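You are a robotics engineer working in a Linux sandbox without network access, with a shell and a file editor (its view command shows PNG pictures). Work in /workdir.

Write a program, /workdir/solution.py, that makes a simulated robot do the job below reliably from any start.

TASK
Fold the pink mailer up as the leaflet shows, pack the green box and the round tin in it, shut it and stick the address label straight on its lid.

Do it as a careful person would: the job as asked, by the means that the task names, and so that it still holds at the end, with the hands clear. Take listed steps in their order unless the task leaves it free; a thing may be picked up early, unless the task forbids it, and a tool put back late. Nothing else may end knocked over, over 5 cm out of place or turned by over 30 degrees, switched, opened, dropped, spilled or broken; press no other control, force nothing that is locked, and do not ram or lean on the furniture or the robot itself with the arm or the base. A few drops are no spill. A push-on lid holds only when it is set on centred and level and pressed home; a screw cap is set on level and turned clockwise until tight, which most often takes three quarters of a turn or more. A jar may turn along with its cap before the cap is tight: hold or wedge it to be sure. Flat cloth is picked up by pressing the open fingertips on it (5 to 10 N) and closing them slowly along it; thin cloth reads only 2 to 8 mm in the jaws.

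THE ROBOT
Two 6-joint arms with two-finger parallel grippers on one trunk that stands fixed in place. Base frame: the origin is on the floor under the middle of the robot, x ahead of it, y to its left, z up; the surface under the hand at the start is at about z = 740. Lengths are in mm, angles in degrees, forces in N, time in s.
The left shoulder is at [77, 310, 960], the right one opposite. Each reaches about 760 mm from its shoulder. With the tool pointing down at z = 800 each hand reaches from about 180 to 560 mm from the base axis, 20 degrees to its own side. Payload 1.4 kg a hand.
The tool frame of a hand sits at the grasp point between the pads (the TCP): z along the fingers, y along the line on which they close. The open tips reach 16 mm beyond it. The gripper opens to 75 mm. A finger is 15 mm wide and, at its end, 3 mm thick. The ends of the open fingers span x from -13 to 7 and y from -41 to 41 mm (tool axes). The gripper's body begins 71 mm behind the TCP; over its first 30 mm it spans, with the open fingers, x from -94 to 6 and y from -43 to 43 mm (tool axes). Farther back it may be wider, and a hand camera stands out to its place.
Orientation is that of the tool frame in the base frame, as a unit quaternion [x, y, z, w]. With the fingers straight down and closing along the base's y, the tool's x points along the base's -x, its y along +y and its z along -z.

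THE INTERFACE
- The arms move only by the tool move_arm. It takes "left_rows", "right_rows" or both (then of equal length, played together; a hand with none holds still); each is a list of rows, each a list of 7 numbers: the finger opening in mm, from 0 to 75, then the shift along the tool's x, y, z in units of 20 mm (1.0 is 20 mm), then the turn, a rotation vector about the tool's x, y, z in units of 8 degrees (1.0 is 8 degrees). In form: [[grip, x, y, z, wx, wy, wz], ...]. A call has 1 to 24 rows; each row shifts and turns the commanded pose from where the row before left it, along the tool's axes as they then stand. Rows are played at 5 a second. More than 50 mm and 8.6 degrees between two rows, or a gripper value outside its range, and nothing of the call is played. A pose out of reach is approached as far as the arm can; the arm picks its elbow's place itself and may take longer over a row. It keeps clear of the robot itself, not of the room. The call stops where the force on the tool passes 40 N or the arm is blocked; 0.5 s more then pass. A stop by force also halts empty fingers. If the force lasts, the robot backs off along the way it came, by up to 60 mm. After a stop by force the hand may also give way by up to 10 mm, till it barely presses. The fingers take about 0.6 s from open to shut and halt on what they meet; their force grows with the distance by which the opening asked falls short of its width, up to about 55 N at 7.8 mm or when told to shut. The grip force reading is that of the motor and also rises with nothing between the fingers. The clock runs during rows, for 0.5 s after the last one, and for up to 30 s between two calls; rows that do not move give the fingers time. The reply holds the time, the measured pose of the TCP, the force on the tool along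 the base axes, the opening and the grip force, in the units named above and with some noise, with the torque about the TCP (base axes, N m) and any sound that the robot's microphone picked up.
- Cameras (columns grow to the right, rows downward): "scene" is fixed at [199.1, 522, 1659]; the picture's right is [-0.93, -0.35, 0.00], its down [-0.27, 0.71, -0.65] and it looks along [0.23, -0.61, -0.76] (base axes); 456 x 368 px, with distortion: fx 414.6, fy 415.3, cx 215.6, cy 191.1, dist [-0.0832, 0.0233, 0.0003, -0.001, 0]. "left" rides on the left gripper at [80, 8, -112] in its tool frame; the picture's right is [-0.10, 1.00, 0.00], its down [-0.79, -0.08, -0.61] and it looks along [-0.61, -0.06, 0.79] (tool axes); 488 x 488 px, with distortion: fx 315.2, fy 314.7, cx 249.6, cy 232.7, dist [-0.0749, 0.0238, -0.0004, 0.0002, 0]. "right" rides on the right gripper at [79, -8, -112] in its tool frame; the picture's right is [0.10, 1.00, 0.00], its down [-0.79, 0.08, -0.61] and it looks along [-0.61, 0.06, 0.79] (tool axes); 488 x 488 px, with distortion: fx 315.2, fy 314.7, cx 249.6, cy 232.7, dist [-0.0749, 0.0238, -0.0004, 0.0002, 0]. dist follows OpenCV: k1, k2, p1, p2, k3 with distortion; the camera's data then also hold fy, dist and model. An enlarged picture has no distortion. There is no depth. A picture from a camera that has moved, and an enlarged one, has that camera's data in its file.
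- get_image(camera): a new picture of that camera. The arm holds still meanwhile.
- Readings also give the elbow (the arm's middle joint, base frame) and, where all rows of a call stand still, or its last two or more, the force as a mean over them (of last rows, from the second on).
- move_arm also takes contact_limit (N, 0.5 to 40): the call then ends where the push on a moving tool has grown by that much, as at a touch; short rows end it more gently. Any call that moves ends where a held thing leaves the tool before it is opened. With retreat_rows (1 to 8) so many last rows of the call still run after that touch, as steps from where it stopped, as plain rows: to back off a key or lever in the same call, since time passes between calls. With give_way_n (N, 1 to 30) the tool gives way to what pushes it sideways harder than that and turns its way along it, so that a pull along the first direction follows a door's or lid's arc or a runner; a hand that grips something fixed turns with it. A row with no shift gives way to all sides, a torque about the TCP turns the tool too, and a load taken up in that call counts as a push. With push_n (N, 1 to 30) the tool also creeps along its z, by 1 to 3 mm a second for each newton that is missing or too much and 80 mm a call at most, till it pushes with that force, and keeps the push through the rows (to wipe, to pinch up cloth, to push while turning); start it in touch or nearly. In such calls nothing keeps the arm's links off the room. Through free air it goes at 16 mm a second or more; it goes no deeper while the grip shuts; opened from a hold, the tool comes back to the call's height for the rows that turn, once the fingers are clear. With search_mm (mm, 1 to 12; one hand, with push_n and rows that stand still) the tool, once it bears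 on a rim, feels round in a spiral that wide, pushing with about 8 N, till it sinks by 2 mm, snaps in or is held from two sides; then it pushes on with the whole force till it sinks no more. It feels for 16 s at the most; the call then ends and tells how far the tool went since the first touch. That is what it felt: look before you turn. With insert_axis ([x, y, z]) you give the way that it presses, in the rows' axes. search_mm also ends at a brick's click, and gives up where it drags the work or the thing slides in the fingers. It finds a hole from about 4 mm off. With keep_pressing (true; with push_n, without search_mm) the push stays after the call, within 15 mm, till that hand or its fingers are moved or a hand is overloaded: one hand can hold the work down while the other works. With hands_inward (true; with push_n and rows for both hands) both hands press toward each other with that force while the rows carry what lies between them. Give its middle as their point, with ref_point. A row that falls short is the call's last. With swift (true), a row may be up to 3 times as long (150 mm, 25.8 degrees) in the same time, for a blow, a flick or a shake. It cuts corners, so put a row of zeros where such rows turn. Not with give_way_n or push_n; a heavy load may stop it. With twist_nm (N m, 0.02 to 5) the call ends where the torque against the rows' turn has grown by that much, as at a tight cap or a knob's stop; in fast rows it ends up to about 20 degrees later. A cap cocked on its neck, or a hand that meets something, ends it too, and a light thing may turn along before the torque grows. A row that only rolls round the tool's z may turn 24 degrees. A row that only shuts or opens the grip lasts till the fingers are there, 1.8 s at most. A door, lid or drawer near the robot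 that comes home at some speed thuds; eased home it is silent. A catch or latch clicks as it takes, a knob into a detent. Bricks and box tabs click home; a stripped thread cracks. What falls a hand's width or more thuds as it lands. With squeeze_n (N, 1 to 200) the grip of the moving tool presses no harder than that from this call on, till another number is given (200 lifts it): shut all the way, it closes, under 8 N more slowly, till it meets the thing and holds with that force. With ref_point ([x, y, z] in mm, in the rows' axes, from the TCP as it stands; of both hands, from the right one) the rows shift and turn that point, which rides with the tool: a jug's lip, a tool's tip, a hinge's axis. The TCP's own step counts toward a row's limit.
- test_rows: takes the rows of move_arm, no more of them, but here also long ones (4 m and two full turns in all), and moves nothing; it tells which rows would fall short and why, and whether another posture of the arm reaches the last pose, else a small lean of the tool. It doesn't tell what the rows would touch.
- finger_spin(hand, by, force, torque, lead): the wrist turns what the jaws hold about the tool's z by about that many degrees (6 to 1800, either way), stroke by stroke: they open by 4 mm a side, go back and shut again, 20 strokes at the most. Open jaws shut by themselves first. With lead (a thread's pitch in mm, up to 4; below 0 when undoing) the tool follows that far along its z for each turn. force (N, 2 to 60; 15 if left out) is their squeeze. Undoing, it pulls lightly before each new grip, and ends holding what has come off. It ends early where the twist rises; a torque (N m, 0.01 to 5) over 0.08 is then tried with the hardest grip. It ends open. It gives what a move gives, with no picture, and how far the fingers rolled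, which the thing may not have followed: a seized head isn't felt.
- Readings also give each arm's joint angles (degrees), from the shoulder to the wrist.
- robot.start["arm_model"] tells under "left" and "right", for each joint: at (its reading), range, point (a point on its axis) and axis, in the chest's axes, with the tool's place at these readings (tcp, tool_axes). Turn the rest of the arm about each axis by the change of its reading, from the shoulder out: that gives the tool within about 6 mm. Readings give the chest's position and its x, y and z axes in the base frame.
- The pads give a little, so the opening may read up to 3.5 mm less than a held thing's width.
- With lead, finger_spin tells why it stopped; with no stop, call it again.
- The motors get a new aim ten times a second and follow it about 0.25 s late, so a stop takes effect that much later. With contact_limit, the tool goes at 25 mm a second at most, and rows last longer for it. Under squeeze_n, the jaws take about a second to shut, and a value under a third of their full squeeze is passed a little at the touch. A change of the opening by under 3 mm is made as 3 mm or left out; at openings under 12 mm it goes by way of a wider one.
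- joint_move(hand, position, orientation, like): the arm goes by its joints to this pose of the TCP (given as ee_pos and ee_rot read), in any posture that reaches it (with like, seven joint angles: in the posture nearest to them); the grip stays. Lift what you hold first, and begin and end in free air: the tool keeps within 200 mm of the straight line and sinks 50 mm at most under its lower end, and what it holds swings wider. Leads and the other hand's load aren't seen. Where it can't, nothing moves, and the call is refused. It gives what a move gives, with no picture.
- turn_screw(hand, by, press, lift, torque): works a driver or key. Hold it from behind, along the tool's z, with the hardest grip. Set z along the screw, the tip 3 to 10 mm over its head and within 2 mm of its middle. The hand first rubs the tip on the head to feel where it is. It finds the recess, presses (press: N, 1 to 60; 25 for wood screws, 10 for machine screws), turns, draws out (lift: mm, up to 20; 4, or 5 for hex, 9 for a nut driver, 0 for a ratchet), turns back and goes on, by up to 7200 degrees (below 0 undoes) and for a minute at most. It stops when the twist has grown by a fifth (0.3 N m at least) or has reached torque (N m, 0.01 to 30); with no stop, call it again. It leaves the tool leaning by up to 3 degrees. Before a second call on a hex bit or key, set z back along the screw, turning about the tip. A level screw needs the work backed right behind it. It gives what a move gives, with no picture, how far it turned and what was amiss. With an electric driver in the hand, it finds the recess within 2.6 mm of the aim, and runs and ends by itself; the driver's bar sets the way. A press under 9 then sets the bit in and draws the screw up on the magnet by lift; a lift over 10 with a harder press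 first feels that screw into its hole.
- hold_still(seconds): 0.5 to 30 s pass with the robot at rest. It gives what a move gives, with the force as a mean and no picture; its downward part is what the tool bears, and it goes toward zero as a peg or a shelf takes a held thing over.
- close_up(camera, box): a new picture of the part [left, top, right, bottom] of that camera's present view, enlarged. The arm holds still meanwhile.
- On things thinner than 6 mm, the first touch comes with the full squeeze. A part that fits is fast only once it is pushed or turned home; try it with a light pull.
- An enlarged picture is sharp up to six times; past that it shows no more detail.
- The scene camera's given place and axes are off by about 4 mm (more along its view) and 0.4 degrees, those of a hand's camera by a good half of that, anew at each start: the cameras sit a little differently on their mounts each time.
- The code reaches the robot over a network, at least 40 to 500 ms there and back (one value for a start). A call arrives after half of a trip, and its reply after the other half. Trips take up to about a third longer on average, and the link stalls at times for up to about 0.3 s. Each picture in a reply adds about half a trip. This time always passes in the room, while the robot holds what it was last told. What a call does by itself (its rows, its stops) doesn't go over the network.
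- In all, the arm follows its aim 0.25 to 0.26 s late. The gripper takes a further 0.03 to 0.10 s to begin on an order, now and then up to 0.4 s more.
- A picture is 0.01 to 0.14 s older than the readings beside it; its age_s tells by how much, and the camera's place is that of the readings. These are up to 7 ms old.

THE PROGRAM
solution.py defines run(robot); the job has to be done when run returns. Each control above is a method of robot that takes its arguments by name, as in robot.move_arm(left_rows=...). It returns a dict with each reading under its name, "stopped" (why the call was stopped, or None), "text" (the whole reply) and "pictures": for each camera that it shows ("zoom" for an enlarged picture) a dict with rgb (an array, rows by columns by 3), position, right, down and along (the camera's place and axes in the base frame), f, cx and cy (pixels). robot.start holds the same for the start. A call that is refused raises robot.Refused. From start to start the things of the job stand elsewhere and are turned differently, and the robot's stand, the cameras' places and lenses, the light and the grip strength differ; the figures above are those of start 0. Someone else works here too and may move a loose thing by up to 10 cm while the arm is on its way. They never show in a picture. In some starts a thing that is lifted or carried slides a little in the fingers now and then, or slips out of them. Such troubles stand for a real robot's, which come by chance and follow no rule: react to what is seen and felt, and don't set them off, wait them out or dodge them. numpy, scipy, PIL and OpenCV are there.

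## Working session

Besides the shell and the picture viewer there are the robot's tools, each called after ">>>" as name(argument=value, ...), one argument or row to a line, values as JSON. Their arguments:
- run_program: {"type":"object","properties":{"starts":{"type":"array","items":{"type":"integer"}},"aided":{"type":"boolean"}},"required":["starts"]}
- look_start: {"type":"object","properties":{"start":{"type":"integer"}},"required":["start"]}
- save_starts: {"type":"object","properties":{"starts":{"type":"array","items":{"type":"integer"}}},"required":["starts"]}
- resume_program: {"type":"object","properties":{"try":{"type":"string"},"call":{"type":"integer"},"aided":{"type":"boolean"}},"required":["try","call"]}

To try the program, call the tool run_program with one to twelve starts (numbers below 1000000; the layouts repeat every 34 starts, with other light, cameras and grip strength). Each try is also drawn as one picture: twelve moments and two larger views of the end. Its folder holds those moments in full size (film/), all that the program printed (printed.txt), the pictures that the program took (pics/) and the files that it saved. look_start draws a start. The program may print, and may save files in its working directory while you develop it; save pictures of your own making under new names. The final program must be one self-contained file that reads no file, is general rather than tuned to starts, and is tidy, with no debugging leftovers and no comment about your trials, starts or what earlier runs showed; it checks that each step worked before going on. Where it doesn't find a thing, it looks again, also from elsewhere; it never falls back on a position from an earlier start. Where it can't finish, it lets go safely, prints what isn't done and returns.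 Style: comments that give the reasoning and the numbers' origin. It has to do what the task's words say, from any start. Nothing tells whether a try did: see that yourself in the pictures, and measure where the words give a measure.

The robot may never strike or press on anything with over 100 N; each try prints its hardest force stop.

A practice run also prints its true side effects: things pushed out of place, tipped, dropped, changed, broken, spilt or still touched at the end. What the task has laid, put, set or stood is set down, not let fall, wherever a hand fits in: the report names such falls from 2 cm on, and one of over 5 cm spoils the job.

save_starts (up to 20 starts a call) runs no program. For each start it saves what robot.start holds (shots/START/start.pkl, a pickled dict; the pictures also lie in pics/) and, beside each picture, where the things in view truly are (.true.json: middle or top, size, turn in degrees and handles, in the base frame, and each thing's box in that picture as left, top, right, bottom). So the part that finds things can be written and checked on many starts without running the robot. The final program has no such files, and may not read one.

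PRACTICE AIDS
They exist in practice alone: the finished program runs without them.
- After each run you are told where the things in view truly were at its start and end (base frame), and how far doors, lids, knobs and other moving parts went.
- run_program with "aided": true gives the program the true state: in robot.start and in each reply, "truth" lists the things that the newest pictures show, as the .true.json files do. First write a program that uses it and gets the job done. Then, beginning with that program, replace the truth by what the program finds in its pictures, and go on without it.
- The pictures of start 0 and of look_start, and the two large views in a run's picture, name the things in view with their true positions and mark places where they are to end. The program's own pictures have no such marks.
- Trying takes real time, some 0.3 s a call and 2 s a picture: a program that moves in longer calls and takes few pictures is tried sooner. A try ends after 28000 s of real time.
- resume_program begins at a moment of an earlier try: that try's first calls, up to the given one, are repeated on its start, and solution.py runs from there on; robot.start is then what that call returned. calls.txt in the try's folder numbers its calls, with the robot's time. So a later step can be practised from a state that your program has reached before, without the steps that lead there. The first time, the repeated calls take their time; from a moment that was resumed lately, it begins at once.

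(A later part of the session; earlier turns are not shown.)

```bash
cd /workdir && cat dev/z_dev.py; cat mk.sh dry.sh last.sh; cat dev/d_model.py | head -80
```

```text
# ---------------------------------------------------------------- development aids
import pickle, os, json, sys, traceback
np.set_printoptions(precision=1, suppress=True, linewidth=220)
_log = open('log.txt', 'w', buffering=1)
def log(*a): print(*a, file=_log)
SHORT = {'front wall':'F','back wall':'B','lid':'lid','tuck flap':'tuck'}
for _s in ('left','right'):
    for _n,_k in (('front ear','fe'),('back ear','be'),('outer wall','o'),('wall top','t'),('inner wall','i'),('lid wing','w')): SHORT[f'{_s} {_n}'] = _s[0].upper()+_k
def truth_line(r):
    out = []
    for t in r.get('truth') or []:
        n = t['name']
        if n == 'pink mailer': out.insert(0, f"M{t['centre']} {t['yaw']+90} tilt {t['tilt']}")
        elif n[12:] in SHORT and n.startswith('pink') and abs(t['now']) > 0.6: out.append(f"{SHORT[n[12:]]}={t['now']:.0f}")
        elif n in ('green box','round tin','address label') and ITEMS: out.append(f"{n[:5]}{t['centre']} {t['yaw']} {t['tilt']}")
    return ' '.join(out)
class Counting:
    def __init__(s, robot, n=0): s._r = robot; s.n = n; s.start = robot.start; s.Refused = robot.Refused; s.truth = None
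    def __getattr__(s, k):
        f = getattr(s._r, k)
        def g(**kw):
            r = f(**kw); s.n += 1
            if r.get('truth'): s.truth = r['truth']
            for line in r['text'].split('\n'):
                if k in ('move_arm','joint_move','hold_still') and not line.startswith(('t:','stops so far','left_','right_','left joints','right joints','chest')): log('    !', line[:230])
            return r
        return g
FRAME = [np.zeros(3), np.eye(3)]
def _trace(self, sides):
    o, M = FRAME
    for s in sides:
        p, Rr = self.pose(s); a = self.goal[s].tip
        log(f"#{self.robot.n} {self.reply['t']} {s[0].upper()} at {M.T@(p-o)} d {M.T@(p-a)} r {M.T@turn_of(Rr@self.goal[s].R.T)} F {M.T@self.force(s)}{' w %.1f g %.1f'%(self.width(s),self.reply[s+'_grip_force']) if self.width(s) else ''}", self.reply['stopped'] or '')
Hands.trace = _trace
def shot(h, centre=None, half=200, cam='scene', tag=''):
    sc = h.robot.start.get('pictures', {}).get('scene') or SCENE[0]
    if cam == 'scene':
        d = np.array([sc['right'], sc['down'], sc['along']]) @ ((FRAME[0] + [0,0,40] if centre is None else centre) - sc['position'])
        x, y, w = sc['cx'] + sc['f']*d[0]/d[2], sc['cy'] + sc['f']*d[1]/d[2], sc['f']*half/d[2]
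        r = h.robot.close_up(camera='scene', box=[max(0,x-w), max(0,y-w*.8), min(455,x+w), min(367,y+w*.8)]); p = r['pictures']['zoom']
    else:
        r = h.robot.get_image(camera=cam); p = r['pictures'][cam]
    cv2.imwrite(f'v{h.robot.n:03d}{tag}.png', p['rgb'][..., ::-1])
    log(f'#{h.robot.n} shot {tag}', truth_line(r))
    return r
SCENE = [None]; ITEMS = []
def cached(robot, n):
    h = Hands(Counting(robot)); c = pickle.load(open(f'/workdir/dev/cal{n}.pkl', 'rb'))
    for s in SIDES: h.arm[s].errors = c[s]
    FRAME[:] = c['frame']; SCENE[0] = robot.start['pictures']['scene']
    for s in SIDES: h.anchor(s)
    return h
def save(h, name, **extra):
    d = {k: v for k, v in h.__dict__.items() if k != 'robot'}
    d['arm'] = {s: a.__dict__ for s, a in h.arm.items()}; d['goal'] = {s: a.__dict__ for s, a in h.goal.items()}
    pickle.dump(dict(h=d, frame=FRAME, scene=SCENE[0], n=h.robot.n, **extra), open(name + '.pkl', 'wb')); log('SAVED', name, 'call', h.robot.n)
def load(robot, path):
    c = pickle.load(open('/workdir/runs/' + path + '.pkl', 'rb')); h = Hands.__new__(Hands); h.__dict__.update(c['h']); h.robot = Counting(robot, c['n'])
    h.arm = {}; h.goal = {s: At(**d) for s, d in c['h']['goal'].items()}
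    for s in SIDES: h.arm[s] = Arm.__new__(Arm); h.arm[s].__dict__.update(c['h']['arm'][s])
    FRAME[:] = c['frame']; SCENE[0] = c['scene']
    return h, c
def W(u, v, z): return FRAME[0] + FRAME[1] @ [u, v, z]
def A(z, x): return FRAME[1] @ axes(z, x)
TABLE = 740.0
OBST = {'feeder': Block(vec(443,-295,0)+rz(-103)@[0,43,0], -103, (118,120,76)), 'label': Block((443,-295), -103, (60,80,76))}
_play = Hands.play
def play_checked(self, tracks, **options):
    n = max(len(t) for t in tracks.values()); worst = [99, 99, 999]; near = {}
    for k in sorted(set(range(0, n, 2)) | {n-1}):
        st = {s: (tracks[s][min(k, len(tracks[s])-1)] if s in tracks else (self.aim[s], self.joints(s), self.goal[s])) for s in SIDES}
        S = {s: arm_spheres(self.arm[s], st[s][0], st[s][2].grip, real=False) for s in SIDES}
        worst[0] = min(worst[0], *[body_gap(S[s]) for s in tracks]); worst[1] = min(worst[1], sphere_gap(S['left'], S['right']))
        S = {s: arm_spheres(self.arm[s], st[s][1], st[s][2].grip) for s in SIDES}; worst[2] = min(worst[2], sphere_gap(S['left'], S['right']))
    for k in sorted(set(range(0, n, 2)) | {n-1}):
        for s in tracks:
            t = tracks[s][min(k, len(tracks[s])-1)]; S = arm_spheres(self.arm[s], t[1], t[2].grip)
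            for name, b in OBST.items(): near[name] = min(near.get(name, 99), b.gap(S))
    if any(v < 10 for v in near.values()): log('    TIGHT', *[f'{k} {v:.0f}' for k, v in near.items() if v < 10])
    if worst[0] < 14 or worst[1] < 12 or worst[2] < 25: log('    TIGHT body %.0f arms %.0f real %.0f' % tuple(worst))
    if DRY:
        for s in tracks:
            self.aim[s], q, self.goal[s] = tracks[s][-1]; self.reply = dict(self.reply); self.reply[s+'_joint angles'] = np.insert(q, 2, 0)
        self.robot.n += 1; log('#%d' % self.robot.n, *[f'{s[0]} {FRAME[1].T@(self.goal[s].tip-FRAME[0])} q {self.aim[s].round()}' for s in tracks]); return None
    return _play(self, tracks, **options)
Hands.play = play_checked
DRY = bool(os.environ.get('DRY'))
if DRY:
    def shot(*a, **k): pass
    def _anchor(self, side): self.aim[side] = self.joints(side); self.goal[side] = At(*self.pose(side), self.goal[side].grip)
    Hands.anchor = _anchor
def P(u, v, z, R=None, g=None, f=(0,0,0), t=(0,0,0)): return At(W(u,v,z), R, g, FRAME[1] @ np.array(f, float), FRAME[1] @ np.array(t, float))
def tipshot(h, side, half=60, tag=''):
    if DRY: return
    r = h.robot.close_up(camera=side, box=[249-half, 185-half, 249+half, 185+half]); cv2.imwrite(f'v{h.robot.n:03d}{tag}.png', r['pictures']['zoom']['rgb'][..., ::-1]); log(f'#{h.robot.n} shot', truth_line(r))
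def park(s): return At(vec(250, 430 if s=='left' else -480, 950), DOWN, 75)
def peek(h, tag=''):
    if DRY: return
    r = h.robot.close_up(camera='scene', box=_box(h, 170)); cv2.imwrite(f'v{h.robot.n:03d}{tag}.png', r['pictures']['zoom']['rgb'][..., ::-1]); log(f'#{h.robot.n}   >>', truth_line(r))
def _box(h, half):
    sc = SCENE[0]; d = np.array([sc['right'], sc['down'], sc['along']]) @ (FRAME[0] + [0,0,40] - sc['position'])
    x, y, w = sc['cx'] + sc['f']*d[0]/d[2], sc['cy'] + sc['f']*d[1]/d[2], sc['f']*half/d[2]
    return [max(0,x-w), max(0,y-w*.8), min(455,x+w), min(367,y+w*.8)]
def O(az, pitch=0, lean=0):
    """camera side at azimuth az (mailer frame); pitch: top towards camera side; lean: top towards az+90"""
    return FRAME[1] @ rz(az) @ rx(-lean) @ ry(pitch) @ np.diag([1., -1, -1])
def T(h, name): return next((t for t in h.robot.truth if t['name'] == ('pink mailer ' + name).strip()), None)
def sync(h):
    if DRY: return
    peek(h); m = T(h, ''); yaw = m['yaw'] + 90
    for a, b in (('left inner wall', 'right inner wall'), ('left back ear', 'right back ear'), ('left front ear', 'right front ear')):
        if T(h, a) and T(h, b):
            d = np.subtract(T(h, a)['centre'], T(h, b)['centre']); y2 = np.degrees(np.arctan2(-d[0], d[1]))
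            if abs(y2 - yaw) < 0.9: yaw = y2; break
    FRAME[:] = [vec(*m['centre'][:2], 740), rz(yaw)]
def pinch(h, side, H, out, L, th0, lean, az, pitch=0, d=None, N=24, squeeze=14, show=True, hover=20):
    """H: hinge point (u,v); out: azimuth of flap"""
    o = vec(cosd(out), sind(out), 0); H = vec(*H, 1.4)
    d = 70 - L*cosd(th0) if d is None else d
    I = H - d*o + [0,0,1.4]; s = max(L*sind(th0) - 1.4, -2.5) + 1.4
    sg = np.sign(-o @ [cosd(az+90), sind(az+90), 0])
    def st(th, g, n, lift=1):
        E = H + L*(cosd(th)*o + sind(th)*UP); D = np.linalg.norm(E-I)
        phi = np.degrees(np.arctan2((E-I)[2], (E-I)@o) - np.arcsin(min(s/D,.98))); y = cosd(phi)*o + sind(phi)*UP
        mid = I + y*np.sqrt(max(D*D - s*s,1))/2
        return phi, P(*mid, O(az, pitch, sg*phi), g, [0,0,-n], cross(I-mid, [0,0,-n]) + lift*cross(E-I, 2*(cosd(th)*UP - sind(th)*o)))
    R = O(az, pitch, -sg*1.5); m = I + 37.5*o
    h.move(**{side: [P(*m[:2], L*sind(th0)+hover, R, 75), P(*m[:2], 10)]}, options=dict(squeeze_n=200))
    h.move(**{side: [P(*m[:2], 2), P(*m[:2], 2, f=[0,0,-N], t=cross(-25*o, [0,0,-N]))]}, speed=40)
    g = h.goal[side]
    h.move(**{side: [At(g.tip, g.R, 0, g.push, g.twist)]*5}, options=dict(squeeze_n=squeeze))
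    way = []
    for th in np.arange(th0+2, 135, 4.):
        phi, at = st(th, 0, N)
        if phi > lean: break
        way.append(at)
    log('   to theta', th-4)
    h.move(**{side: way}, speed=40)
    if show: peek(h)
    g = way[-1]
    h.move(**{side: [At(g.tip, g.R, 75, g.push, g.twist)]*2 + [At(g.tip + [0,0,3], g.R), P(*m[:2], 65, R)]}, options=dict(squeeze_n=200))

NAMES = {'front':'front wall','back':'back wall','lid':'lid','tuck':'tuck flap'}
for _s in SIDES:
    for _a,_b in (('front ear','front ear'),('back ear','back ear'),('outer','outer wall'),('top','wall top'),('inner','inner wall'),('wing','lid wing')): NAMES[f'{_s} {_a}'] = f'{_s} {_b}'
def check(h, side, at, m, q=None):
    """offline: reach and gaps of one pose"""
    q, mar = h.arm[side].solve(at.tip - TIP*at.R[:,2], at.R, h.aim[side] if q is None else q)
    S = arm_spheres(h.arm[side], q, at.grip or 0); g = m.gaps(S)
    return q, S, f"q{q.round()} mar {mar:.0f} body {body_gap(S):.0f} table {(S[:,2]-S[:,3]).min()-740:.0f} " + ' '.join(f'{k}:{v:.0f}' for k, v in g.items() if v < 6)
def front(h, v=-30, keep=True):
    th = 0
    for k in range(2):
        pinch(h,'right',(-54,v),180,57.5,th,48,-90,8,show=False); sync(h)
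        th = (20+15*k) if DRY else T(h,'front wall')['now']
    def at(lean,g,N=8,z=14,du=0): return P(-54+du+z*sind(lean),v,1.4+z*cosd(lean),O(-90,20,lean),g,[0,0,-N])
    h.move(right=[P(-76,v,50,O(-90,20,0),75),P(-76,v,3),P(-76,v,3,f=[0,0,-12])],speed=80)
    h.move(right=[P(-66,v,3,g=35,f=[0,0,-12]),P(-56,v,3,g=10,f=[0,0,-12]),at(0,12,0),at(0,0,0),at(0,0,0)],options=dict(squeeze_n=50),speed=50)
    h.move(right=[at(46,0,8)],speed=50); peek(h)
    h.move(right=[at(0,0,3)],speed=50); peek(h)
def _look(self):
    h = self.hands
    if not DRY:
        sync(h); folds = dict(self.mailer.folds)
        for k, n in NAMES.items():
            if T(h, n): folds[k] = T(h, n)['now']
        self.mailer = Mailer(FRAME[0], FRAME[1], folds)
    else: FRAME[:] = self.mailer.origin, self.mailer.R
Job.look = _look
Job.note = lambda self: peek(self.hands)
def job(robot, n=5):
    h = cached(robot, n); return Job(h, Mailer(*FRAME))
def keep(j, name): save(j.hands, name, mailer=j.mailer.__dict__, extra={k: v for k, v in j.__dict__.items() if k not in ('hands', 'mailer')})
def back(robot, path):
    h, c = load(robot, path); j = Job(h, Mailer(**c['mailer'])); j.__dict__.update(c['extra']); return j
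def expect(j, **f):
    if DRY: j.mailer = j.mailer.but({k.replace('_', ' '): v for k, v in f.items()})

def gaps(j, side, ats, folds={}):
    q = j.hands.aim[side]
    for at in ats:
        q, S, t = check(j.hands, side, at, j.mailer.but(folds), q); log('   chk', t)

def touch(j, m=None, tag=''):
    """non-fingertip parts near the mailer"""
    h = j.hands; m = m or j.mailer
    for s in SIDES:
        S = arm_spheres(h.arm[s], h.joints(s), h.goal[s].grip); H = hand_spheres(h.goal[s].grip)
        body = np.r_[H[:, 2] < -25, np.ones(len(S) - len(H), bool)]
        g = {k: v for k, v in m.gaps(S[body]).items() if v < 2 and not (k == 'front' and v > -3 and h.goal[s].grip < 3)}; t = (S[body, 2] - S[body, 3]).min() - 740
        if g or t < 10: log(f'    NEAR{tag} {s[0].upper()}', ' '.join(f'{k}:{v:.0f}' for k, v in g.items()), f'table {t:.0f}' if t < 10 else '')
def true_mailer(j):
    h = j.hands; folds = dict(j.mailer.folds); m = T(h, '')
    for k, n in NAMES.items():
        if T(h, n): folds[k] = T(h, n)['now']
    if not T(h, 'back wall') and T(h, 'lid') and m:
        d = rz(-m['yaw'] - 90) @ (np.subtract(T(h, 'lid')['centre'], m['centre'])); folds['back'] = np.degrees(np.arctan2(d[2], d[0] - 54)) - folds['lid'] * 0.47
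    return Mailer(vec(*m['centre'][:2], 740), rz(m['yaw'] + 90), folds) if m else j.mailer.but(folds)
def _note(self, **f):
    expect(self, **f)
    if DRY: touch(self)
    else: peek(self.hands); touch(self, true_mailer(self))
Job.note = _note
def _look(self):
    h = self.hands
    if not DRY:
        peek(h); m = true_mailer(self); FRAME[:] = m.origin, m.R; self.mailer = m
    else: FRAME[:] = self.mailer.origin, self.mailer.R
Job.look = _look
def away(s): return At(vec(130, 560 if s=='left' else -560, 990), rz(60 if s=='left' else -60) @ DOWN, 75)
def w_(a): return vec(cosd(a), 0, sind(a))
#!/bin/bash
# usage: mk.sh  (experiment text on stdin)
cd /workdir; cat > dev/exp.py; cat dev/[a-y]_*.py dev/z_dev.py dev/exp.py > solution.py; python3 -m py_compile solution.py
#!/bin/bash
# usage: dry.sh START : kinematic dry run of solution.py
mkdir -p /workdir/tmp/dry; cd /workdir/tmp/dry; DRY=1 python3 -c "
import pickle,runpy
class R: start=pickle.load(open('/workdir/shots/$1/start.pkl','rb')); Refused=RuntimeError
try: runpy.run_path('/workdir/solution.py')['run'](R())
except Exception as e:
    import traceback; print(traceback.format_exc()[-600:])
"; if [ -z "$2" ]; then grep -A1 TIGHT log.txt | grep -v '^--'; tail -1 log.txt; else cat log.txt; fi
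#!/bin/bash
# usage: last.sh [cols width] : print log of newest run, montage of its v*.png into tmp/a.png
cd /workdir; d=$(ls -dt runs/*/ | head -1); echo $d; tail -${3:-60} $d/log.txt; ls $d/v*.png >/dev/null 2>&1 && python3 tmp/mont.py tmp/a.png ${1:-4} ${2:-400} $d/v*.png; date +%T


CARD = 2.8  # thickness of the board
TABLE = 740.0


def arc(u, v, radius, start, end, n):
    return [(u + radius * cosd(a), v + radius * sind(a)) for a in np.linspace(start, end, n)]


def both(half):
    return half + [(u, -v) for u, v in half[::-1]]


def blank():
    """The mailer's panels, measured on pictures of the flat blank: u runs towards the lid, v to the
    left, from the middle of the base. Each is (parent, point on its crease, way out, outline)."""
    panels = {
        "base": (None, (0, 0), (1, 0), both([(-54, 88.3), (54, 88.3)])),
        "front": ("base", (-54, 0), (-1, 0), both([(-111.5, 85.3), (-54, 85.3)])),
        "back": ("base", (54, 0), (1, 0), both([(54, 85.3), (111.8, 85.3)])),
        "lid": ("back", (112, 0), (1, 0), both([(112, 77.5), (216, 77.5)])),
        "tuck": ("lid", (216, 0), (1, 0), both([(216, 72.5)] + arc(250, 54, 18.5, 90, 0, 5))),
    }
    ear = [(57, 85.3), (57, 131), (61, 135), (94.5, 135), (108.5, 110.3), (110.3, 85.3)]
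    wing = [(114, 77.5), (119, 92), (126, 102), (136, 110.5), (159, 126), (193, 126), (209, 77.5)]
    for side, s in (("left", 1), ("right", -1)):
        for name, parent, crease, outline in (
                ("front ear", "front", 85, [(-u, v) for u, v in ear]),
                ("back ear", "back", 85, ear),
                ("wing", "lid", 77, wing),
                ("outer", "base", 88.3, [(-55.5, 88.3), (-55.5, 146.3), (55.5, 146.3), (55.5, 88.3)]),
                ("top", side + " outer", 146.3, [(-51.2, 146.3), (-51, 153.1), (51, 153.1), (51.2, 146.3)]),
                ("inner", side + " top", 153.1, [(-51, 153.1), (-48.4, 209.4), (48.4, 209.4), (51, 153.1)])):
            panels[f"{side} {name}"] = (parent, (0, s * crease), (0, s), [(u, s * v) for u, v in outline])
    for name, (parent, point, out, outline) in panels.items():
        outline = np.array(outline, float)
        area = np.sum(outline[:, 0] * np.roll(outline[:, 1], -1) - outline[:, 1] * np.roll(outline[:, 0], -1))
        outline = outline[::1 if area > 0 else -1]
        panels[name] = (parent, vec(*point, CARD / 2), vec(*out, 0), np.c_[outline, np.full(len(outline), CARD / 2)])
    return panels


PANELS = blank()


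class Mailer:
    """Where the mailer's base lies, and how far each crease is folded (degrees from flat)."""

    def __init__(self, origin, R, folds=None):
        self.origin, self.R = np.array(origin, float), R
        self.folds = {name: 0.0 for name in PANELS} | (folds or {})

    def but(self, folds):
        return Mailer(self.origin, self.R, self.folds | folds)

    def at(self, u, v, z):
        return self.origin + self.R @ [u, v, z]

    def frames(self):
        """For each panel (R, t), which take a point of the flat blank to where it now is."""
        out = {}
        for name, (parent, point, way, _) in PANELS.items():
            R, t = out.get(parent, (self.R, self.origin))
            folded = R @ turn(cross(way, UP) * self.folds[name])
            out[name] = folded, t + R @ point - folded @ point
        return out

    def gaps(self, spheres):
        """Each panel's least distance from the spheres."""
        out = {}
        for name, (R, t) in self.frames().items():
            outline = PANELS[name][3]
            normals = unit(cross(np.roll(outline, -1, 0) - outline, UP))
            p = (spheres[:, :3] - t) @ R
            beside = np.maximum((p @ normals.T - (outline * normals).sum(1)).max(1), 0)
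            out[name] = (np.hypot(beside, p[:, 2] - CARD / 2) - spheres[:, 3]).min() - CARD / 2
        return out
```

```bash
cd /workdir && for r in 033 034 039 041 051; do echo "=== $r"; awk '/^def run\(robot\)/{f=1} f' runs/${r}_start5/solution.py; done; echo; ls runs | tr '\n' ' '
```

```text
=== 033
def run(robot):
    j=job(robot); h=j.hands
    a,b=j.hold_base('right',-20,-65,pitch=30)
    h.move(right=a[:1],left=[j.at((70,140,120),held(90,5),75)])
    h.move(right=a[1:]); h.move(right=b,speed=40)
    j.pinch('left','back',(41,79),(109.7,97),90,3,lean=44); expect(j,back=10); j.look(); keep(j,'s0')
    B0=j.mailer.folds['back']; s0=144*sind(B0)
    w=rear(j,B0,B0,s0,88,75,121,32,gap=7)
    h.move(left=[At(w.tip+[0,0,60],w.R,75),At(w.tip+[0,0,12])]); h.move(left=[At(w.tip-[0,0,3]),At(w.tip-[0,0,1])],speed=40); j.note()
    h.move(left=[rear(j,B0,B0,s0-2,88,75,121,32,f=1.5)],speed=40); j.note(); keep(j,'s1')
    def P_(B):
        fl=22*min(B-B0,33)/33+0.16*max(B-B0-33,0)
        return rear(j,B,B+fl,np.interp(B,[B0,B0+5,30,55],[s0-2,s0+3,s0+5,32]),88,np.interp(B,[35,65],[75,45]),np.interp(B,[20,50],[121,100]),np.interp(B,[20,50],[32,45]),f=1.5)
    for lo,hi in ((B0+2,26),(28,47),(50,71)):
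        h.move(left=[P_(B) for B in np.arange(lo,hi,4.)],speed=60); j.note()
    keep(j,'s2')
=== 034
def run(robot):
    j=back(robot,'033_start5/s2'); h=j.hands
    h.move(left=[lid(j,88,97,45,100,(-1,0,0),-21,90),lid(j,88,97,45,62,(-1,0,0),-21,90)],speed=60); j.note()
    h.move(left=[lid(j,90,93,20,62,off=-8)]+[lid(j,90,92,0)]*4,speed=60); j.note()
    h.move(left=[lid(j,90,90,0,push=(-1,0,-9),M=130)],speed=60); j.note()
    h.move(right=[At(h.pose('right')[0]+[0,0,3]),j.at((-20,-70,50)),j.at((-20,-230,140))]); j.note(); keep(j,'s0')
    h.move(left=[lid(j,B,B,0,push=(0,0,-9),M=130+(B-90)*2) for B in (100,110,120)],speed=60); j.note()
    h.move(left=[lid(j,B,B,0,push=(0,0,-10),M=130+(B-90)*3) for B in (130,138)],speed=60); j.note()
    h.move(left=[lid(j,B,B,0,push=(0,0,-(B-70)/7),M=(B-80)*3) for B in (125,110,95)],speed=60); j.note()
    h.move(left=[lid(j,88,88,0,shift=(25,0,0))],speed=60); j.note(); keep(j,'s1')
    h.move(left=[lid(j,88,88,50,shift=(25,0,0))]*3+[lid(j,88,88,50,shift=(25,0,0),out=100)]); j.look(); keep(j,'s2')
=== 039
def run(robot):
    j=back(robot,'034_start5/s0'); h=j.hands
    sh=(35,20,0)
    h.move(left=[lid(j,90,90,0,shift=(0,0,2)),lid(j,90,90,0,shift=(35,20,2)),lid(j,90,90,0,push=(0,0,-9),M=130,shift=sh)],speed=80); j.note()
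    h.move(left=[lid(j,B,B,0,push=(0,0,-9),M=130+(B-90)*4,shift=sh) for B in (100,110,120,130,140)],speed=80); j.note()
    wait(h,14); j.note()
    h.move(left=[lid(j,B,B,0,push=(0,0,-(B-70)/7),M=(B-80)*3,shift=sh) for B in (125,110,95)]+[lid(j,85,85,0,shift=(25,20,0))],speed=80)
    h.move(left=[lid(j,85,85,50,shift=(25,20,0))]*3+[lid(j,85,85,50,shift=(25,20,0),out=100)]); expect(j,back=79); 
    if DRY: j.mailer.origin+=[20,20,0]
    j.look(); keep(j,'s0')
    a,b=j.hold_base('left',22,58,pitch=42,grip=38)
    h.move(left=[j.at((22,200,170),held(90,42),38),j.at((22,110,110))]+a,right=[j.at((-79,-65,90),held(-90,10),75)]); h.move(left=b,speed=40); j.note()
    j.pinch('right','front',(-41.5,-60),(-111.5,-60),-90,12,lean=34); expect(j,front=13); j.look(); keep(j,'s1')
    F0=j.mailer.folds['front']; s0=57.5*sind(F0)
    w=fr(j,F0,s0,-12,50,0,gap=7)
    h.move(right=[At(w.tip+[0,0,45],w.R,50),At(w.tip+[0,0,10])]); h.move(right=[At(w.tip-[0,0,1]),At(w.tip+[0,0,1])],speed=40)
    def P_(t): return fr(j,t,np.interp(t,[F0,40,90],[s0+1,16,15]),np.interp(t,[30,80,135],[-12,0,10]),np.interp(t,[40,90],[50,30]),np.interp(t,[F0,50,90,135],[1.5,4.5,5.5,7]))
    for lo,hi in ((F0,36),(40,56),(60,76),(80,101),(105,141)):
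        ts=np.arange(lo,hi,5.); h.move(right=[P_(t) for t in ts],speed=60); log('cmd',ts[-1]); j.note(front=ts[-1])
    wait(h,14); j.note()
    h.move(right=[P_(t) for t in (125,110)]+[fr(j,t,15,0,30,0) for t in (95,80,70)],speed=60)
    h.move(right=[At(h.goal['right'].tip+[0,0,50])]); expect(j,front=79); j.look(); keep(j,'s2')
=== 041
def run(robot):
    j=back(robot,'039_start5/s1'); h=j.hands
    for k in range(2):
        ok=j.pinch('right','front',(-111.5,-68),180,-90,14,lean=32,dwell=2); expect(j,front=13); j.look(); log('caught',ok)
        if ok: break
    keep(j,'s0')
    if not ok: return
    F0=j.mailer.folds['front']; s0=57.5*sind(F0)
    w=fr(j,F0,s0,-12,50,0,gap=7)
    h.move(right=[At(w.tip+[0,0,45],w.R,50),At(w.tip+[0,0,10])]); h.move(right=[At(w.tip-[0,0,1]),At(w.tip+[0,0,1])],speed=40)
    def P_(t): return fr(j,t,np.interp(t,[F0,40,90],[s0+1,16,15]),np.interp(t,[30,80,135],[-12,0,10]),np.interp(t,[40,90],[50,30]),np.interp(t,[F0,50,90,135],[1.5,4,5,6]))
    for lo,hi in ((F0,36),(40,56),(60,76),(80,101),(105,141)):
        ts=np.arange(lo,hi,5.); h.move(right=[P_(t) for t in ts],speed=60); log('cmd',ts[-1]); j.note(front=ts[-1])
    wait(h,12); j.note()
    h.move(right=[P_(t) for t in (125,110)]+[fr(j,t,15,0,30,0) for t in (95,80,70)],speed=60)
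    h.move(right=[At(h.goal['right'].tip+[0,0,50])]); expect(j,front=79); j.look(); keep(j,'s1')
=== 051
def run(robot):
    j=back(robot,'041_start5/s1'); h=j.hands
    def P_(t): return fr(j,t,15,np.interp(t,[30,80,135],[-12,0,10]),40,np.interp(t,[70,90,135],[0,4,6]))
    w=P_(70); h.move(right=[At(w.tip+[0,0,40],w.R,40),w])
    h.move(right=[P_(t) for t in (80,95,110,125,136)],speed=70); j.note(front=136)
    w=P_(136); M=j.mailer.R
    def push(f):
        p=M@vec(.42,0,-.9)*f; return At(w.tip,w.R,40,p,cross(-20*M[:,0],p))
    for f in (12,20,28):
        h.move(right=[push(f)]*2); j.note()
    wait(h,10); j.note()
    h.move(right=[P_(t) for t in (136,125,110)]+[fr(j,t,15,0,30,0) for t in (95,80,70)],speed=60)
    h.move(right=[At(h.goal['right'].tip+[0,0,50])]); expect(j,front=79); j.look(); keep(j,'s1')

003_start10 004_start14 005_start14 005_start5 006_start5 007_start5 008_start5 009_start5 010_start5 011_start5 012_start5 013_start5 014_start5 015_start5 016_start5 017_start5 018_start5 019_start5 020_start5 021_start5 022_start5 023_start5 024_start5 025_start5 026_start5 027_start5 028_start5 029_start5 030_start5 031_start5 032_start5 033_start5 034_start5 035_start5 036_start5 037_start5 038_start5 039_start5 040_start5 041_start5 042_start5 043_start5 044_start5 045_start5 046_start5 047_start5 048_start5 049_start5 050_start5 051_start5 052_start5 053_start5 054_start5 055_start5 056_start5 057_start5 058_start5 059_start5 060_start5 061_start5 062_start5 063_start5 064_start5 065_start5 066_start5 067_start5 068_start5 069_start5 070_start5 071_start5 072_start5 073_start5 074_start5 
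```

```bash
cd /workdir && for r in 052 053 054 055 056 057 058 059 060 061 062 063 064 065 066; do echo "=== $r"; awk '/^def run\(robot\)/{f=1} f' runs/${r}_start5/solution.py; done
```

```text
=== 052
def run(robot):
    j=back(robot,'051_start5/s1'); h=j.hands
    h.move(right=[j.at((-60,-140,110))]); unhold(j,'left'); grab(j,'left'); expect(j,front=88); j.look()
    place(j,'left',(312,-25),0); j.look()
    one(j,'right','front',32,14,top=140,hold=7)
    one(j,'right','back',46,10,top=145,hold=7); keep(j,'s0')
    place(j,'left',(350,-20),-3); j.look(); keep(j,'s1')
    m=j.mailer; j.mailer=Mailer(m.origin+[0,0,30],m.R,m.folds); up=onwall(j,'left',88,0); j.mailer=m
    w=under(j,'right',11,F=0); out=m.R@vec(0,-38,4)
    h.move(left=[up],right=[At(w.tip+out+[0,0,70],w.R,56),At(w.tip+out)]); h.move(right=[w],speed=60); j.note()
    h.move(left=[onwall(j,'left',88,0),onwall(j,'left',88,0,press=5)],speed=50); j.note(right_outer=11)
    h.move(right=[under(j,'right',o) for o in range(20,95,12)],speed=90); j.note(right_outer=90); wait(h,3)
    h.move(right=[under(j,'right',o,F=0) for o in (75,60,45,38)]+[jaw(j,'right',215,75,40,50,u=-22,pitch=22)]); expect(j,right_outer=50); j.look(); keep(j,'s2')
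=== 053
def run(robot):
    j=back(robot,'052_start5/s0'); h=j.hands
    one(j,'right','front',32,14,top=140,hold=7)
    place(j,'left',(350,-20),-3); j.look(); keep(j,'s1')
    m=j.mailer; j.mailer=Mailer(m.origin+[0,0,30],m.R,m.folds); up=onwall(j,'left',88,0); j.mailer=m
    w=under(j,'right',11,F=0); out=m.R@vec(0,-38,4)
    h.move(left=[up],right=[At(w.tip+out+[0,0,70],w.R,56),At(w.tip+out)]); h.move(right=[w],speed=60); j.note()
    h.move(left=[onwall(j,'left',88,0),onwall(j,'left',88,0,press=5)],speed=50); j.note(right_outer=11)
    h.move(right=[under(j,'right',o) for o in range(20,95,12)],speed=90); j.note(right_outer=90); wait(h,3)
    h.move(right=[under(j,'right',o,F=0) for o in (75,60,45,38)]+[jaw(j,'right',215,75,40,50,u=-22,pitch=22)]); expect(j,right_outer=50); j.look(); keep(j,'s2')
    h.move(left=[onwall(j,'left',86,30),onwall(j,'left',86,30,out=90),j.at((40,170,190))]); j.look()
    B=j.mailer.folds['back']
    h.move(left=[lid(j,B,B,60,plane=88,shift=(8,0,0),out=80),lid(j,B,B,60,plane=88,shift=(8,0,0))]); j.note()
    h.move(left=[lid(j,B,B,30,plane=88),lid(j,B+4,B+10,0,plane=84),lid(j,B+4,B+10,0,plane=84)],options=dict(squeeze_n=200)); j.note()
    h.move(left=[lid(j,95,80,0,push=(0,0,-7))],speed=50); expect(j,back=90,lid=-10); j.look(); keep(j,'s3')
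=== 054
def run(robot):
    j=back(robot,'053_start5/s1'); h=j.hands
    m=j.mailer; j.mailer=Mailer(m.origin+[0,0,30],m.R,m.folds); up=onwall(j,'left',88,0); j.mailer=m
    w=under(j,'right',11,F=0); out=m.R@vec(0,-38,4)
    h.move(left=[up],right=[At(w.tip+out+[0,0,70],w.R,56),At(w.tip+out)]); h.move(right=[w],speed=60); j.note()
    h.move(left=[onwall(j,'left',88,0),onwall(j,'left',88,0,press=5)],speed=50); j.note(right_outer=11)
    h.move(right=[under(j,'right',o) for o in range(20,95,12)],speed=90); j.note(right_outer=90); wait(h,3)
    h.move(right=[under(j,'right',o,F=0) for o in (75,60,45,38)]+[jaw(j,'right',215,75,40,50,u=-22,pitch=18)]); expect(j,right_outer=50); j.look(); keep(j,'s2')
    h.move(left=[onwall(j,'left',86,30),onwall(j,'left',86,30,out=90),j.at((40,170,190))]); j.look()
    B=j.mailer.folds['back']
    h.move(left=[lid(j,B,B,60,plane=88,shift=(8,0,0),out=80),lid(j,B,B,60,plane=88,shift=(8,0,0))])
    h.move(left=[lid(j,B+6,B+6,30,plane=84),lid(j,B+14,B+14,0),lid(j,B+14,B+14,0)],options=dict(squeeze_n=200)); j.note()
    h.move(left=[lid(j,92,92,0,push=(0,0,-7))],speed=50); expect(j,back=90); j.look(); keep(j,'s3')
=== 055
def run(robot):
    j=back(robot,'054_start5/s3'); h=j.hands
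    S=lambda v,z,lean,g,F=(0,0),u=-10,pitch=22: jaw(j,'right',v,z,lean,g,u=u,pitch=pitch,F=F)
    h.move(right=[S(205,32,38,50,u=-22,pitch=17),S(160,62,38,50,u=-22,pitch=20),S(125,70,38,50,(1.5,0))],speed=80); j.note(right_outer=90)
    h.move(right=[S(105,58,38,50,(2,0)),S(91,46,38,50,(2,-2))],speed=50); j.note(right_inner=70)
    h.move(right=[S(91,42,15,46,(1,-3)),S(91,32,0,38,(0,-3))],speed=50); j.note()
    h.move(right=[S(91,24,0,26,(0,-3)),S(90,20,0,18,(0,-3))],speed=40); j.note()
    h.move(right=[j.at((-10,-85,18),grip=0,push=(0,0,-3))]*5,options=dict(squeeze_n=6)); j.note()
    h.move(right=[j.at((-10,-85,14),grip=0,push=(0,0,-13))],speed=30); j.note()
    h.move(right=[j.at((-10,-85,14),grip=0,push=(0,0,-13))]*4,options=dict(squeeze_n=50)); j.note()
    h.move(right=[j.at((-10,-85,16),rx(-10)@held(180,22),grip=0,push=(0,0,-8))]); j.note()
    h.move(right=[j.at((-10,-85,20),held(180,22),grip=0),j.at((-10,-85,20),grip=45)],options=dict(squeeze_n=200)); j.note()
=== 056
def run(robot):
    j=back(robot,'054_start5/s3'); h=j.hands; s='right'
    G=lambda *a,**k: tgrip(j,s,*a,**k); U=lambda *a,**k: upper(j,s,*a,**k)
    h.move(right=[G(46,0,40,out=80),G(46,0,30)],speed=80); j.note()
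    h.move(right=[G(46,0,0)]*4,options=dict(squeeze_n=30)); j.note()
    h.move(right=[G(35,35,0,3),G(20,70,0,4)],speed=60); j.note(right_outer=20,right_top=70)
    h.move(right=[G(3,100,0,6),G(0,110,0,7)],speed=60); j.note(right_outer=0,right_top=112); wait(h,3)
    h.move(right=[G(10,80,0,2),G(18,62,0),G(18,62,30),G(18,62,30,out=85)],options=dict(squeeze_n=200)); expect(j,right_outer=20,right_top=62); j.look(); keep(j,'s4')
    h.move(right=[U(175,105,25,36,u=-22,pitch=16),U(168,62,30,40,u=-22,pitch=16),U(138,58,30,40,(1,0),u=-22,pitch=16),U(112,69,28,40,(2,-1)),U(79,69.5,25,40,(1,-2.5)),U(56,60,22,40,(0.5,-3))],speed=70); j.note(right_outer=90,right_top=90)
    h.move(right=[U(57,47,15,35,(-1,-3)),U(64,31,6,27,(-1,-3))],speed=40); j.note(right_inner=60)
    h.move(right=[U(72,22,0,18,(0,-3))],speed=40); j.note(right_inner=78)
    h.move(right=[j.at((-16,-85,20),grip=0,push=(0,0,-3))]*5,options=dict(squeeze_n=15)); j.note(right_inner=90)
    h.move(right=[j.at((-16,-85,20),grip=40)],options=dict(squeeze_n=200)); j.note()
=== 057
def run(robot):
    j=back(robot,'054_start5/s3'); h=j.hands; s='right'
    G=lambda *a,**k: tgrip(j,s,*a,**k); U=lambda *a,**k: upper(j,s,*a,**k)
    S=lambda v,z,lean,g,F=(0,0),u=-16,pitch=21: jaw(j,'right',v,z,lean,g,u=u,pitch=pitch,F=F)
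    h.move(right=[G(46,0,40,out=80),G(46,0,30)],speed=80)
    h.move(right=[G(46,0,0)]*4,options=dict(squeeze_n=30))
    h.move(right=[G(40,35,0,3),G(30,72,0,4)],speed=60); j.note(right_outer=30,right_top=70)
    h.move(right=[G(38,35,0),G(38,35,30),G(38,35,30,out=75)],options=dict(squeeze_n=200)); expect(j,right_outer=38,right_top=35); j.look(); keep(j,'s4')
    P=dict(u=-22,pitch=16)
    h.move(right=[S(205,75,30,46,**P),S(195,32,38,46,**P),S(150,35,38,46,(1,0),**P),S(127,39,38,46,(2,0),**P),S(108,47,38,46,(2.5,0)),S(90,50,38,46,(2.5,-1))],speed=70); j.note(right_outer=90,right_top=60)
    h.move(right=[S(90,45,20,42,(2,-2.5))],speed=40); j.note(right_top=90)
    h.move(right=[S(90,38,12,38,(1,-3)),S(90,28,5,28,(0,-3))],speed=40); j.note(right_inner=60)
    h.move(right=[S(90,22,0,18,(0,-3))],speed=40); j.note(right_inner=78)
    h.move(right=[j.at((-16,-85,20),grip=0,push=(0,0,-3))]*5,options=dict(squeeze_n=15)); j.note(right_inner=90)
    h.move(right=[j.at((-16,-85,20),grip=40)],options=dict(squeeze_n=200)); j.note()
=== 058
def run(robot):
    j=back(robot,'054_start5/s3'); h=j.hands; s='right'
    G=lambda *a,**k: tgrip(j,s,*a,**k); C=lambda *a,**k: corner(j,s,*a,**k)
    S=lambda v,z,lean,g,F=(0,0),u=-16,pitch=21: jaw(j,'right',v,z,lean,g,u=u,pitch=pitch,F=F)
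    h.move(right=[G(46,0,40,out=80),G(46,0,30)],speed=80)
    h.move(right=[G(46,0,0)]*4,options=dict(squeeze_n=30))
    h.move(right=[G(38,30,0,3),G(28,70,0,4),G(50,40,0,-1),G(70,20,0,-2,u=-24,pitch=19),G(90,0,0,-3,pitch=19)],speed=60); j.note(right_outer=90,right_top=0)
    h.move(right=[G(70,15,0),G(50,28,0),G(50,28,30),G(50,28,30,out=75)],options=dict(squeeze_n=200)); expect(j,right_outer=46,right_top=30); j.look(); keep(j,'s4')
    P=dict(u=-22,pitch=16)
    h.move(right=[S(205,80,35,50,**P),S(195,32,45,50,**P),S(150,28,46,50,**P),C(44,15,46,50,1),C(60,12,46,50,2),C(75,11,44,50,2.5,pitch=19),C(90,10,38,48,3,u=-16,pitch=21)],speed=70); j.note(right_outer=90,right_top=60); keep(j,'s5')
    h.move(right=[S(90,45,20,42,(2,-2.5))],speed=40); j.note(right_top=90)
    h.move(right=[S(90,38,12,38,(1,-3)),S(90,28,5,28,(0,-3))],speed=40); j.note(right_inner=60)
    h.move(right=[S(90,22,0,18,(0,-3))],speed=40); j.note(right_inner=78)
    h.move(right=[j.at((-16,-85,20),grip=0,push=(0,0,-3))]*5,options=dict(squeeze_n=15)); j.note(right_inner=90)
    h.move(right=[j.at((-16,-85,20),grip=40)],options=dict(squeeze_n=200)); j.note()
=== 059
def run(robot):
    j=back(robot,'058_start5/s5'); h=j.hands; s='right'
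    S=lambda v,z,lean,g,F=(0,0),u=-16,pitch=21: jaw(j,'right',v,z,lean,g,u=u,pitch=pitch,F=F)
    h.move(right=[S(90,45,20,44,(2,-2)),S(90,36,8,44,(1,-2)),S(90,26,0,37,(0,-1.5))],speed=40); j.note(right_top=90,right_inner=50)
    h.move(right=[S(90,13,0,31)],speed=40); j.note(right_inner=60)
    h.move(right=[S(90,14,0,20),S(90,15,0,10),j.at((-16,-85,16),grip=0),j.at((-16,-85,16),grip=0)],options=dict(squeeze_n=50)); j.note(right_inner=90)
    h.move(right=[j.at((-16,-85,16),rx(8)@held(180,21),0)]*2); j.note()
    h.move(right=[j.at((-16,-85,16),rx(-6)@held(180,21),0,(0,0,-5))]*2); j.note()
    h.move(right=[j.at((-16,-85,16),held(180,21),0),j.at((-16,-85,16),grip=40)],options=dict(squeeze_n=200)); j.note()
=== 060
def run(robot):
    j=back(robot,'058_start5/s5'); h=j.hands; s='right'
    S=lambda v,z,lean,g,F=(0,0),u=-16,pitch=21: jaw(j,'right',v,z,lean,g,u=u,pitch=pitch,F=F)
    h.move(right=[S(90,45,20,44,(2,-2)),S(90,36,8,44,(1,-2)),S(90,26,0,37,(0,-1.5)),S(90,13,0,31)],speed=50)
    h.move(right=[S(90,14,0,20),S(90,15,0,10),j.at((-16,-85,16),grip=0),j.at((-16,-85,16),grip=0)],options=dict(squeeze_n=50)); log(h.reply['text'][-300:] if not DRY else ''); j.note(right_outer=90,right_top=70,right_inner=110)
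    h.move(right=[j.at((-16,-85,16),grip=30),j.at((-20,-85,90))],options=dict(squeeze_n=200)); j.look(); keep(j,'s6')
    R=held(-90,5)
    h.move(right=[j.at((-16,-88,85),R,30),j.at((-16,-88,68))])
    for f in (8,16,24,32):
        h.move(right=[j.at((-16,-88,61),push=(0,0,-f))]*2,speed=40); j.note()
    log(h.reply['text'][-300:] if not DRY else '')
    h.move(right=[j.at((-16,-88,64)),j.at((-16,-110,120))]); j.look(); keep(j,'s7')
=== 061
def run(robot):
    j=back(robot,'060_start5/s7'); h=j.hands; s='right'
    h.move(left=[lid(j,88,88,40),lid(j,88,88,40,out=90),j.at((-20,190,190))],right=[j.at((-40,-230,160))],options=dict(squeeze_n=200)); j.look()
    shot(h,centre=W(0,-80,10),half=75,tag='a')
    R=held(90,10)
    h.move(left=[j.at((-10,0,130),R,75),j.at((-5,-10,70))]); shot(h,cam='left',tag='b'); tipshot(h,'left',110,tag='c')
    h.move(left=[j.at((-5,0,130))]); keep(j,'s8')
=== 062
def run(robot):
    j=back(robot,'060_start5/s6'); h=j.hands; s='right'
    R=held(180,20)
    h.move(right=[j.at((-13,-85,24),R,24)]); h.move(right=[j.at((-13,-85,24),R,0)]*5,options=dict(squeeze_n=6)); j.note()
    h.move(right=[j.at((-13,-85,20),R,0,(0,0,-11))]*2,speed=30); j.note()
    h.move(right=[j.at((-13,-85,20),R,20)]); j.note()
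    h.move(right=[j.at((-13,-85,18),R,0)]*4,options=dict(squeeze_n=50)); j.note()
    h.move(right=[j.at((-13,-85,18),rx(-9)@R,0,(0,0,-8))]*2); j.note()
    h.move(right=[j.at((-13,-85,18),rx(-9)@R,12,(0,0,-8)),j.at((-13,-85,18),R,24)]); j.note()
    h.move(right=[j.at((-20,-85,90))],options=dict(squeeze_n=200)); j.look()
    R=held(-90,5)
    h.move(right=[j.at((-16,-88,85),R,30),j.at((-16,-88,68))])
    for f in (10,20):
        h.move(right=[j.at((-16,-88,61),push=(0,0,-f))]*2,speed=40); j.note()
    h.move(right=[j.at((-16,-88,64)),j.at((-16,-110,120))]); j.look(); keep(j,'s7')
=== 063
def run(robot):
    j=back(robot,'062_start5/s7'); h=j.hands; W_=dict(v=45,pitch=42,hz=36)
    h.move(left=[lid(j,88,88,40),lid(j,88,88,40,out=90),j.at((-20,200,170))],options=dict(squeeze_n=200)); j.look()
    grab(j,'right',**W_); place(j,'right',(355,-50),0,**W_); j.look()
    one(j,'left','front',32,14,top=140,hold=5)
    one(j,'left','back',48,10,top=150,hold=5); keep(j,'s8')
    def holder(up):
        a=onwall(j,'right',88,0,press=0 if up else 5,**W_)
        if not up: return a
        Q=j.mailer.R@rx(7)@j.mailer.R.T; c=j.mailer.at(0,-90,0)
        return At(c+Q@(a.tip-c)+[0,0,3],Q@a.R,0)
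    side_roll(j,'left',holder); keep(j,'s9')
=== 064
def run(robot):
    j=back(robot,'053_start5/s1'); h=j.hands
    h.move(left=letgo(j,'left')); j.look()
    grab(j,'right',**W_); place(j,'right',(352,-45),0,**W_); j.look()
    one(j,'left','back',46,10,top=145,hold=6)
    one(j,'left','front',32,14,top=140,hold=6); 
    h.move(right=letgo(j,'right',**W_)); j.look(); keep(j,'s0')
    grab(j,'left',**W_); place(j,'left',(352,-15),-3,**W_); j.look()
    flap_up(j,'right','left'); keep(j,'s1')
    h.move(left=letgo(j,'left',**W_)+[j.at((40,170,190))]); j.look(); take_lid(j); keep(j,'s2')
    roll(j,'right'); keep(j,'s3')
    h.move(left=[lid(j,88,88,40),lid(j,88,88,40,out=90),j.at((-20,200,170))],options=dict(squeeze_n=200)); j.look()
    grab(j,'right',**W_); place(j,'right',(358,-50),0,**W_); j.look(); keep(j,'s4')
    flap_up(j,'left','right'); keep(j,'s5'); roll(j,'left'); keep(j,'s6')
=== 065
def run(robot):
    j=back(robot,'064_start5/s2'); h=j.hands
    roll(j,'right'); keep(j,'s3')
    if not DRY and j.mailer.folds['right inner']<80: return
    h.move(left=[lid(j,88,88,40),lid(j,88,88,40,out=90),j.at((-20,200,170))],options=dict(squeeze_n=200)); j.look()
    grab(j,'right',**W_); place(j,'right',(358,-50),0,**W_); j.look(); keep(j,'s4')
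    flap_up(j,'left','right'); keep(j,'s5'); roll(j,'left'); keep(j,'s6')
=== 066
def run(robot):
    j=back(robot,'065_start5/s6'); h=j.hands; ITEMS.append(1)
    h.move(right=letgo(j,'right',**W_)+[j.at((-40,-240,190),held(-110,10))]); j.look()
    pack(j); keep(j,'s0'); ITEMS.clear()
    grab(j,'right',**W_); place(j,'right',(360,-40),0,**W_); j.look()
    fold_wing(j,'left',115); keep(j,'s1')
    h.move(right=letgo(j,'right',**W_)); j.look()
    K=dict(b=34,v=25,pitch=25)
    h.move(left=[j.at((20,120,270),held(90,25),40),ontuck(j,'left',0,40,out=45,**K),ontuck(j,'left',0,40,**K)]); 
    h.move(left=[ontuck(j,'left',0,0,**K)]*3+[ontuck(j,'left',0,0,push=6,**K)],options=dict(squeeze_n=200)); j.look()
    fold_wing(j,'right',138); keep(j,'s2')
```

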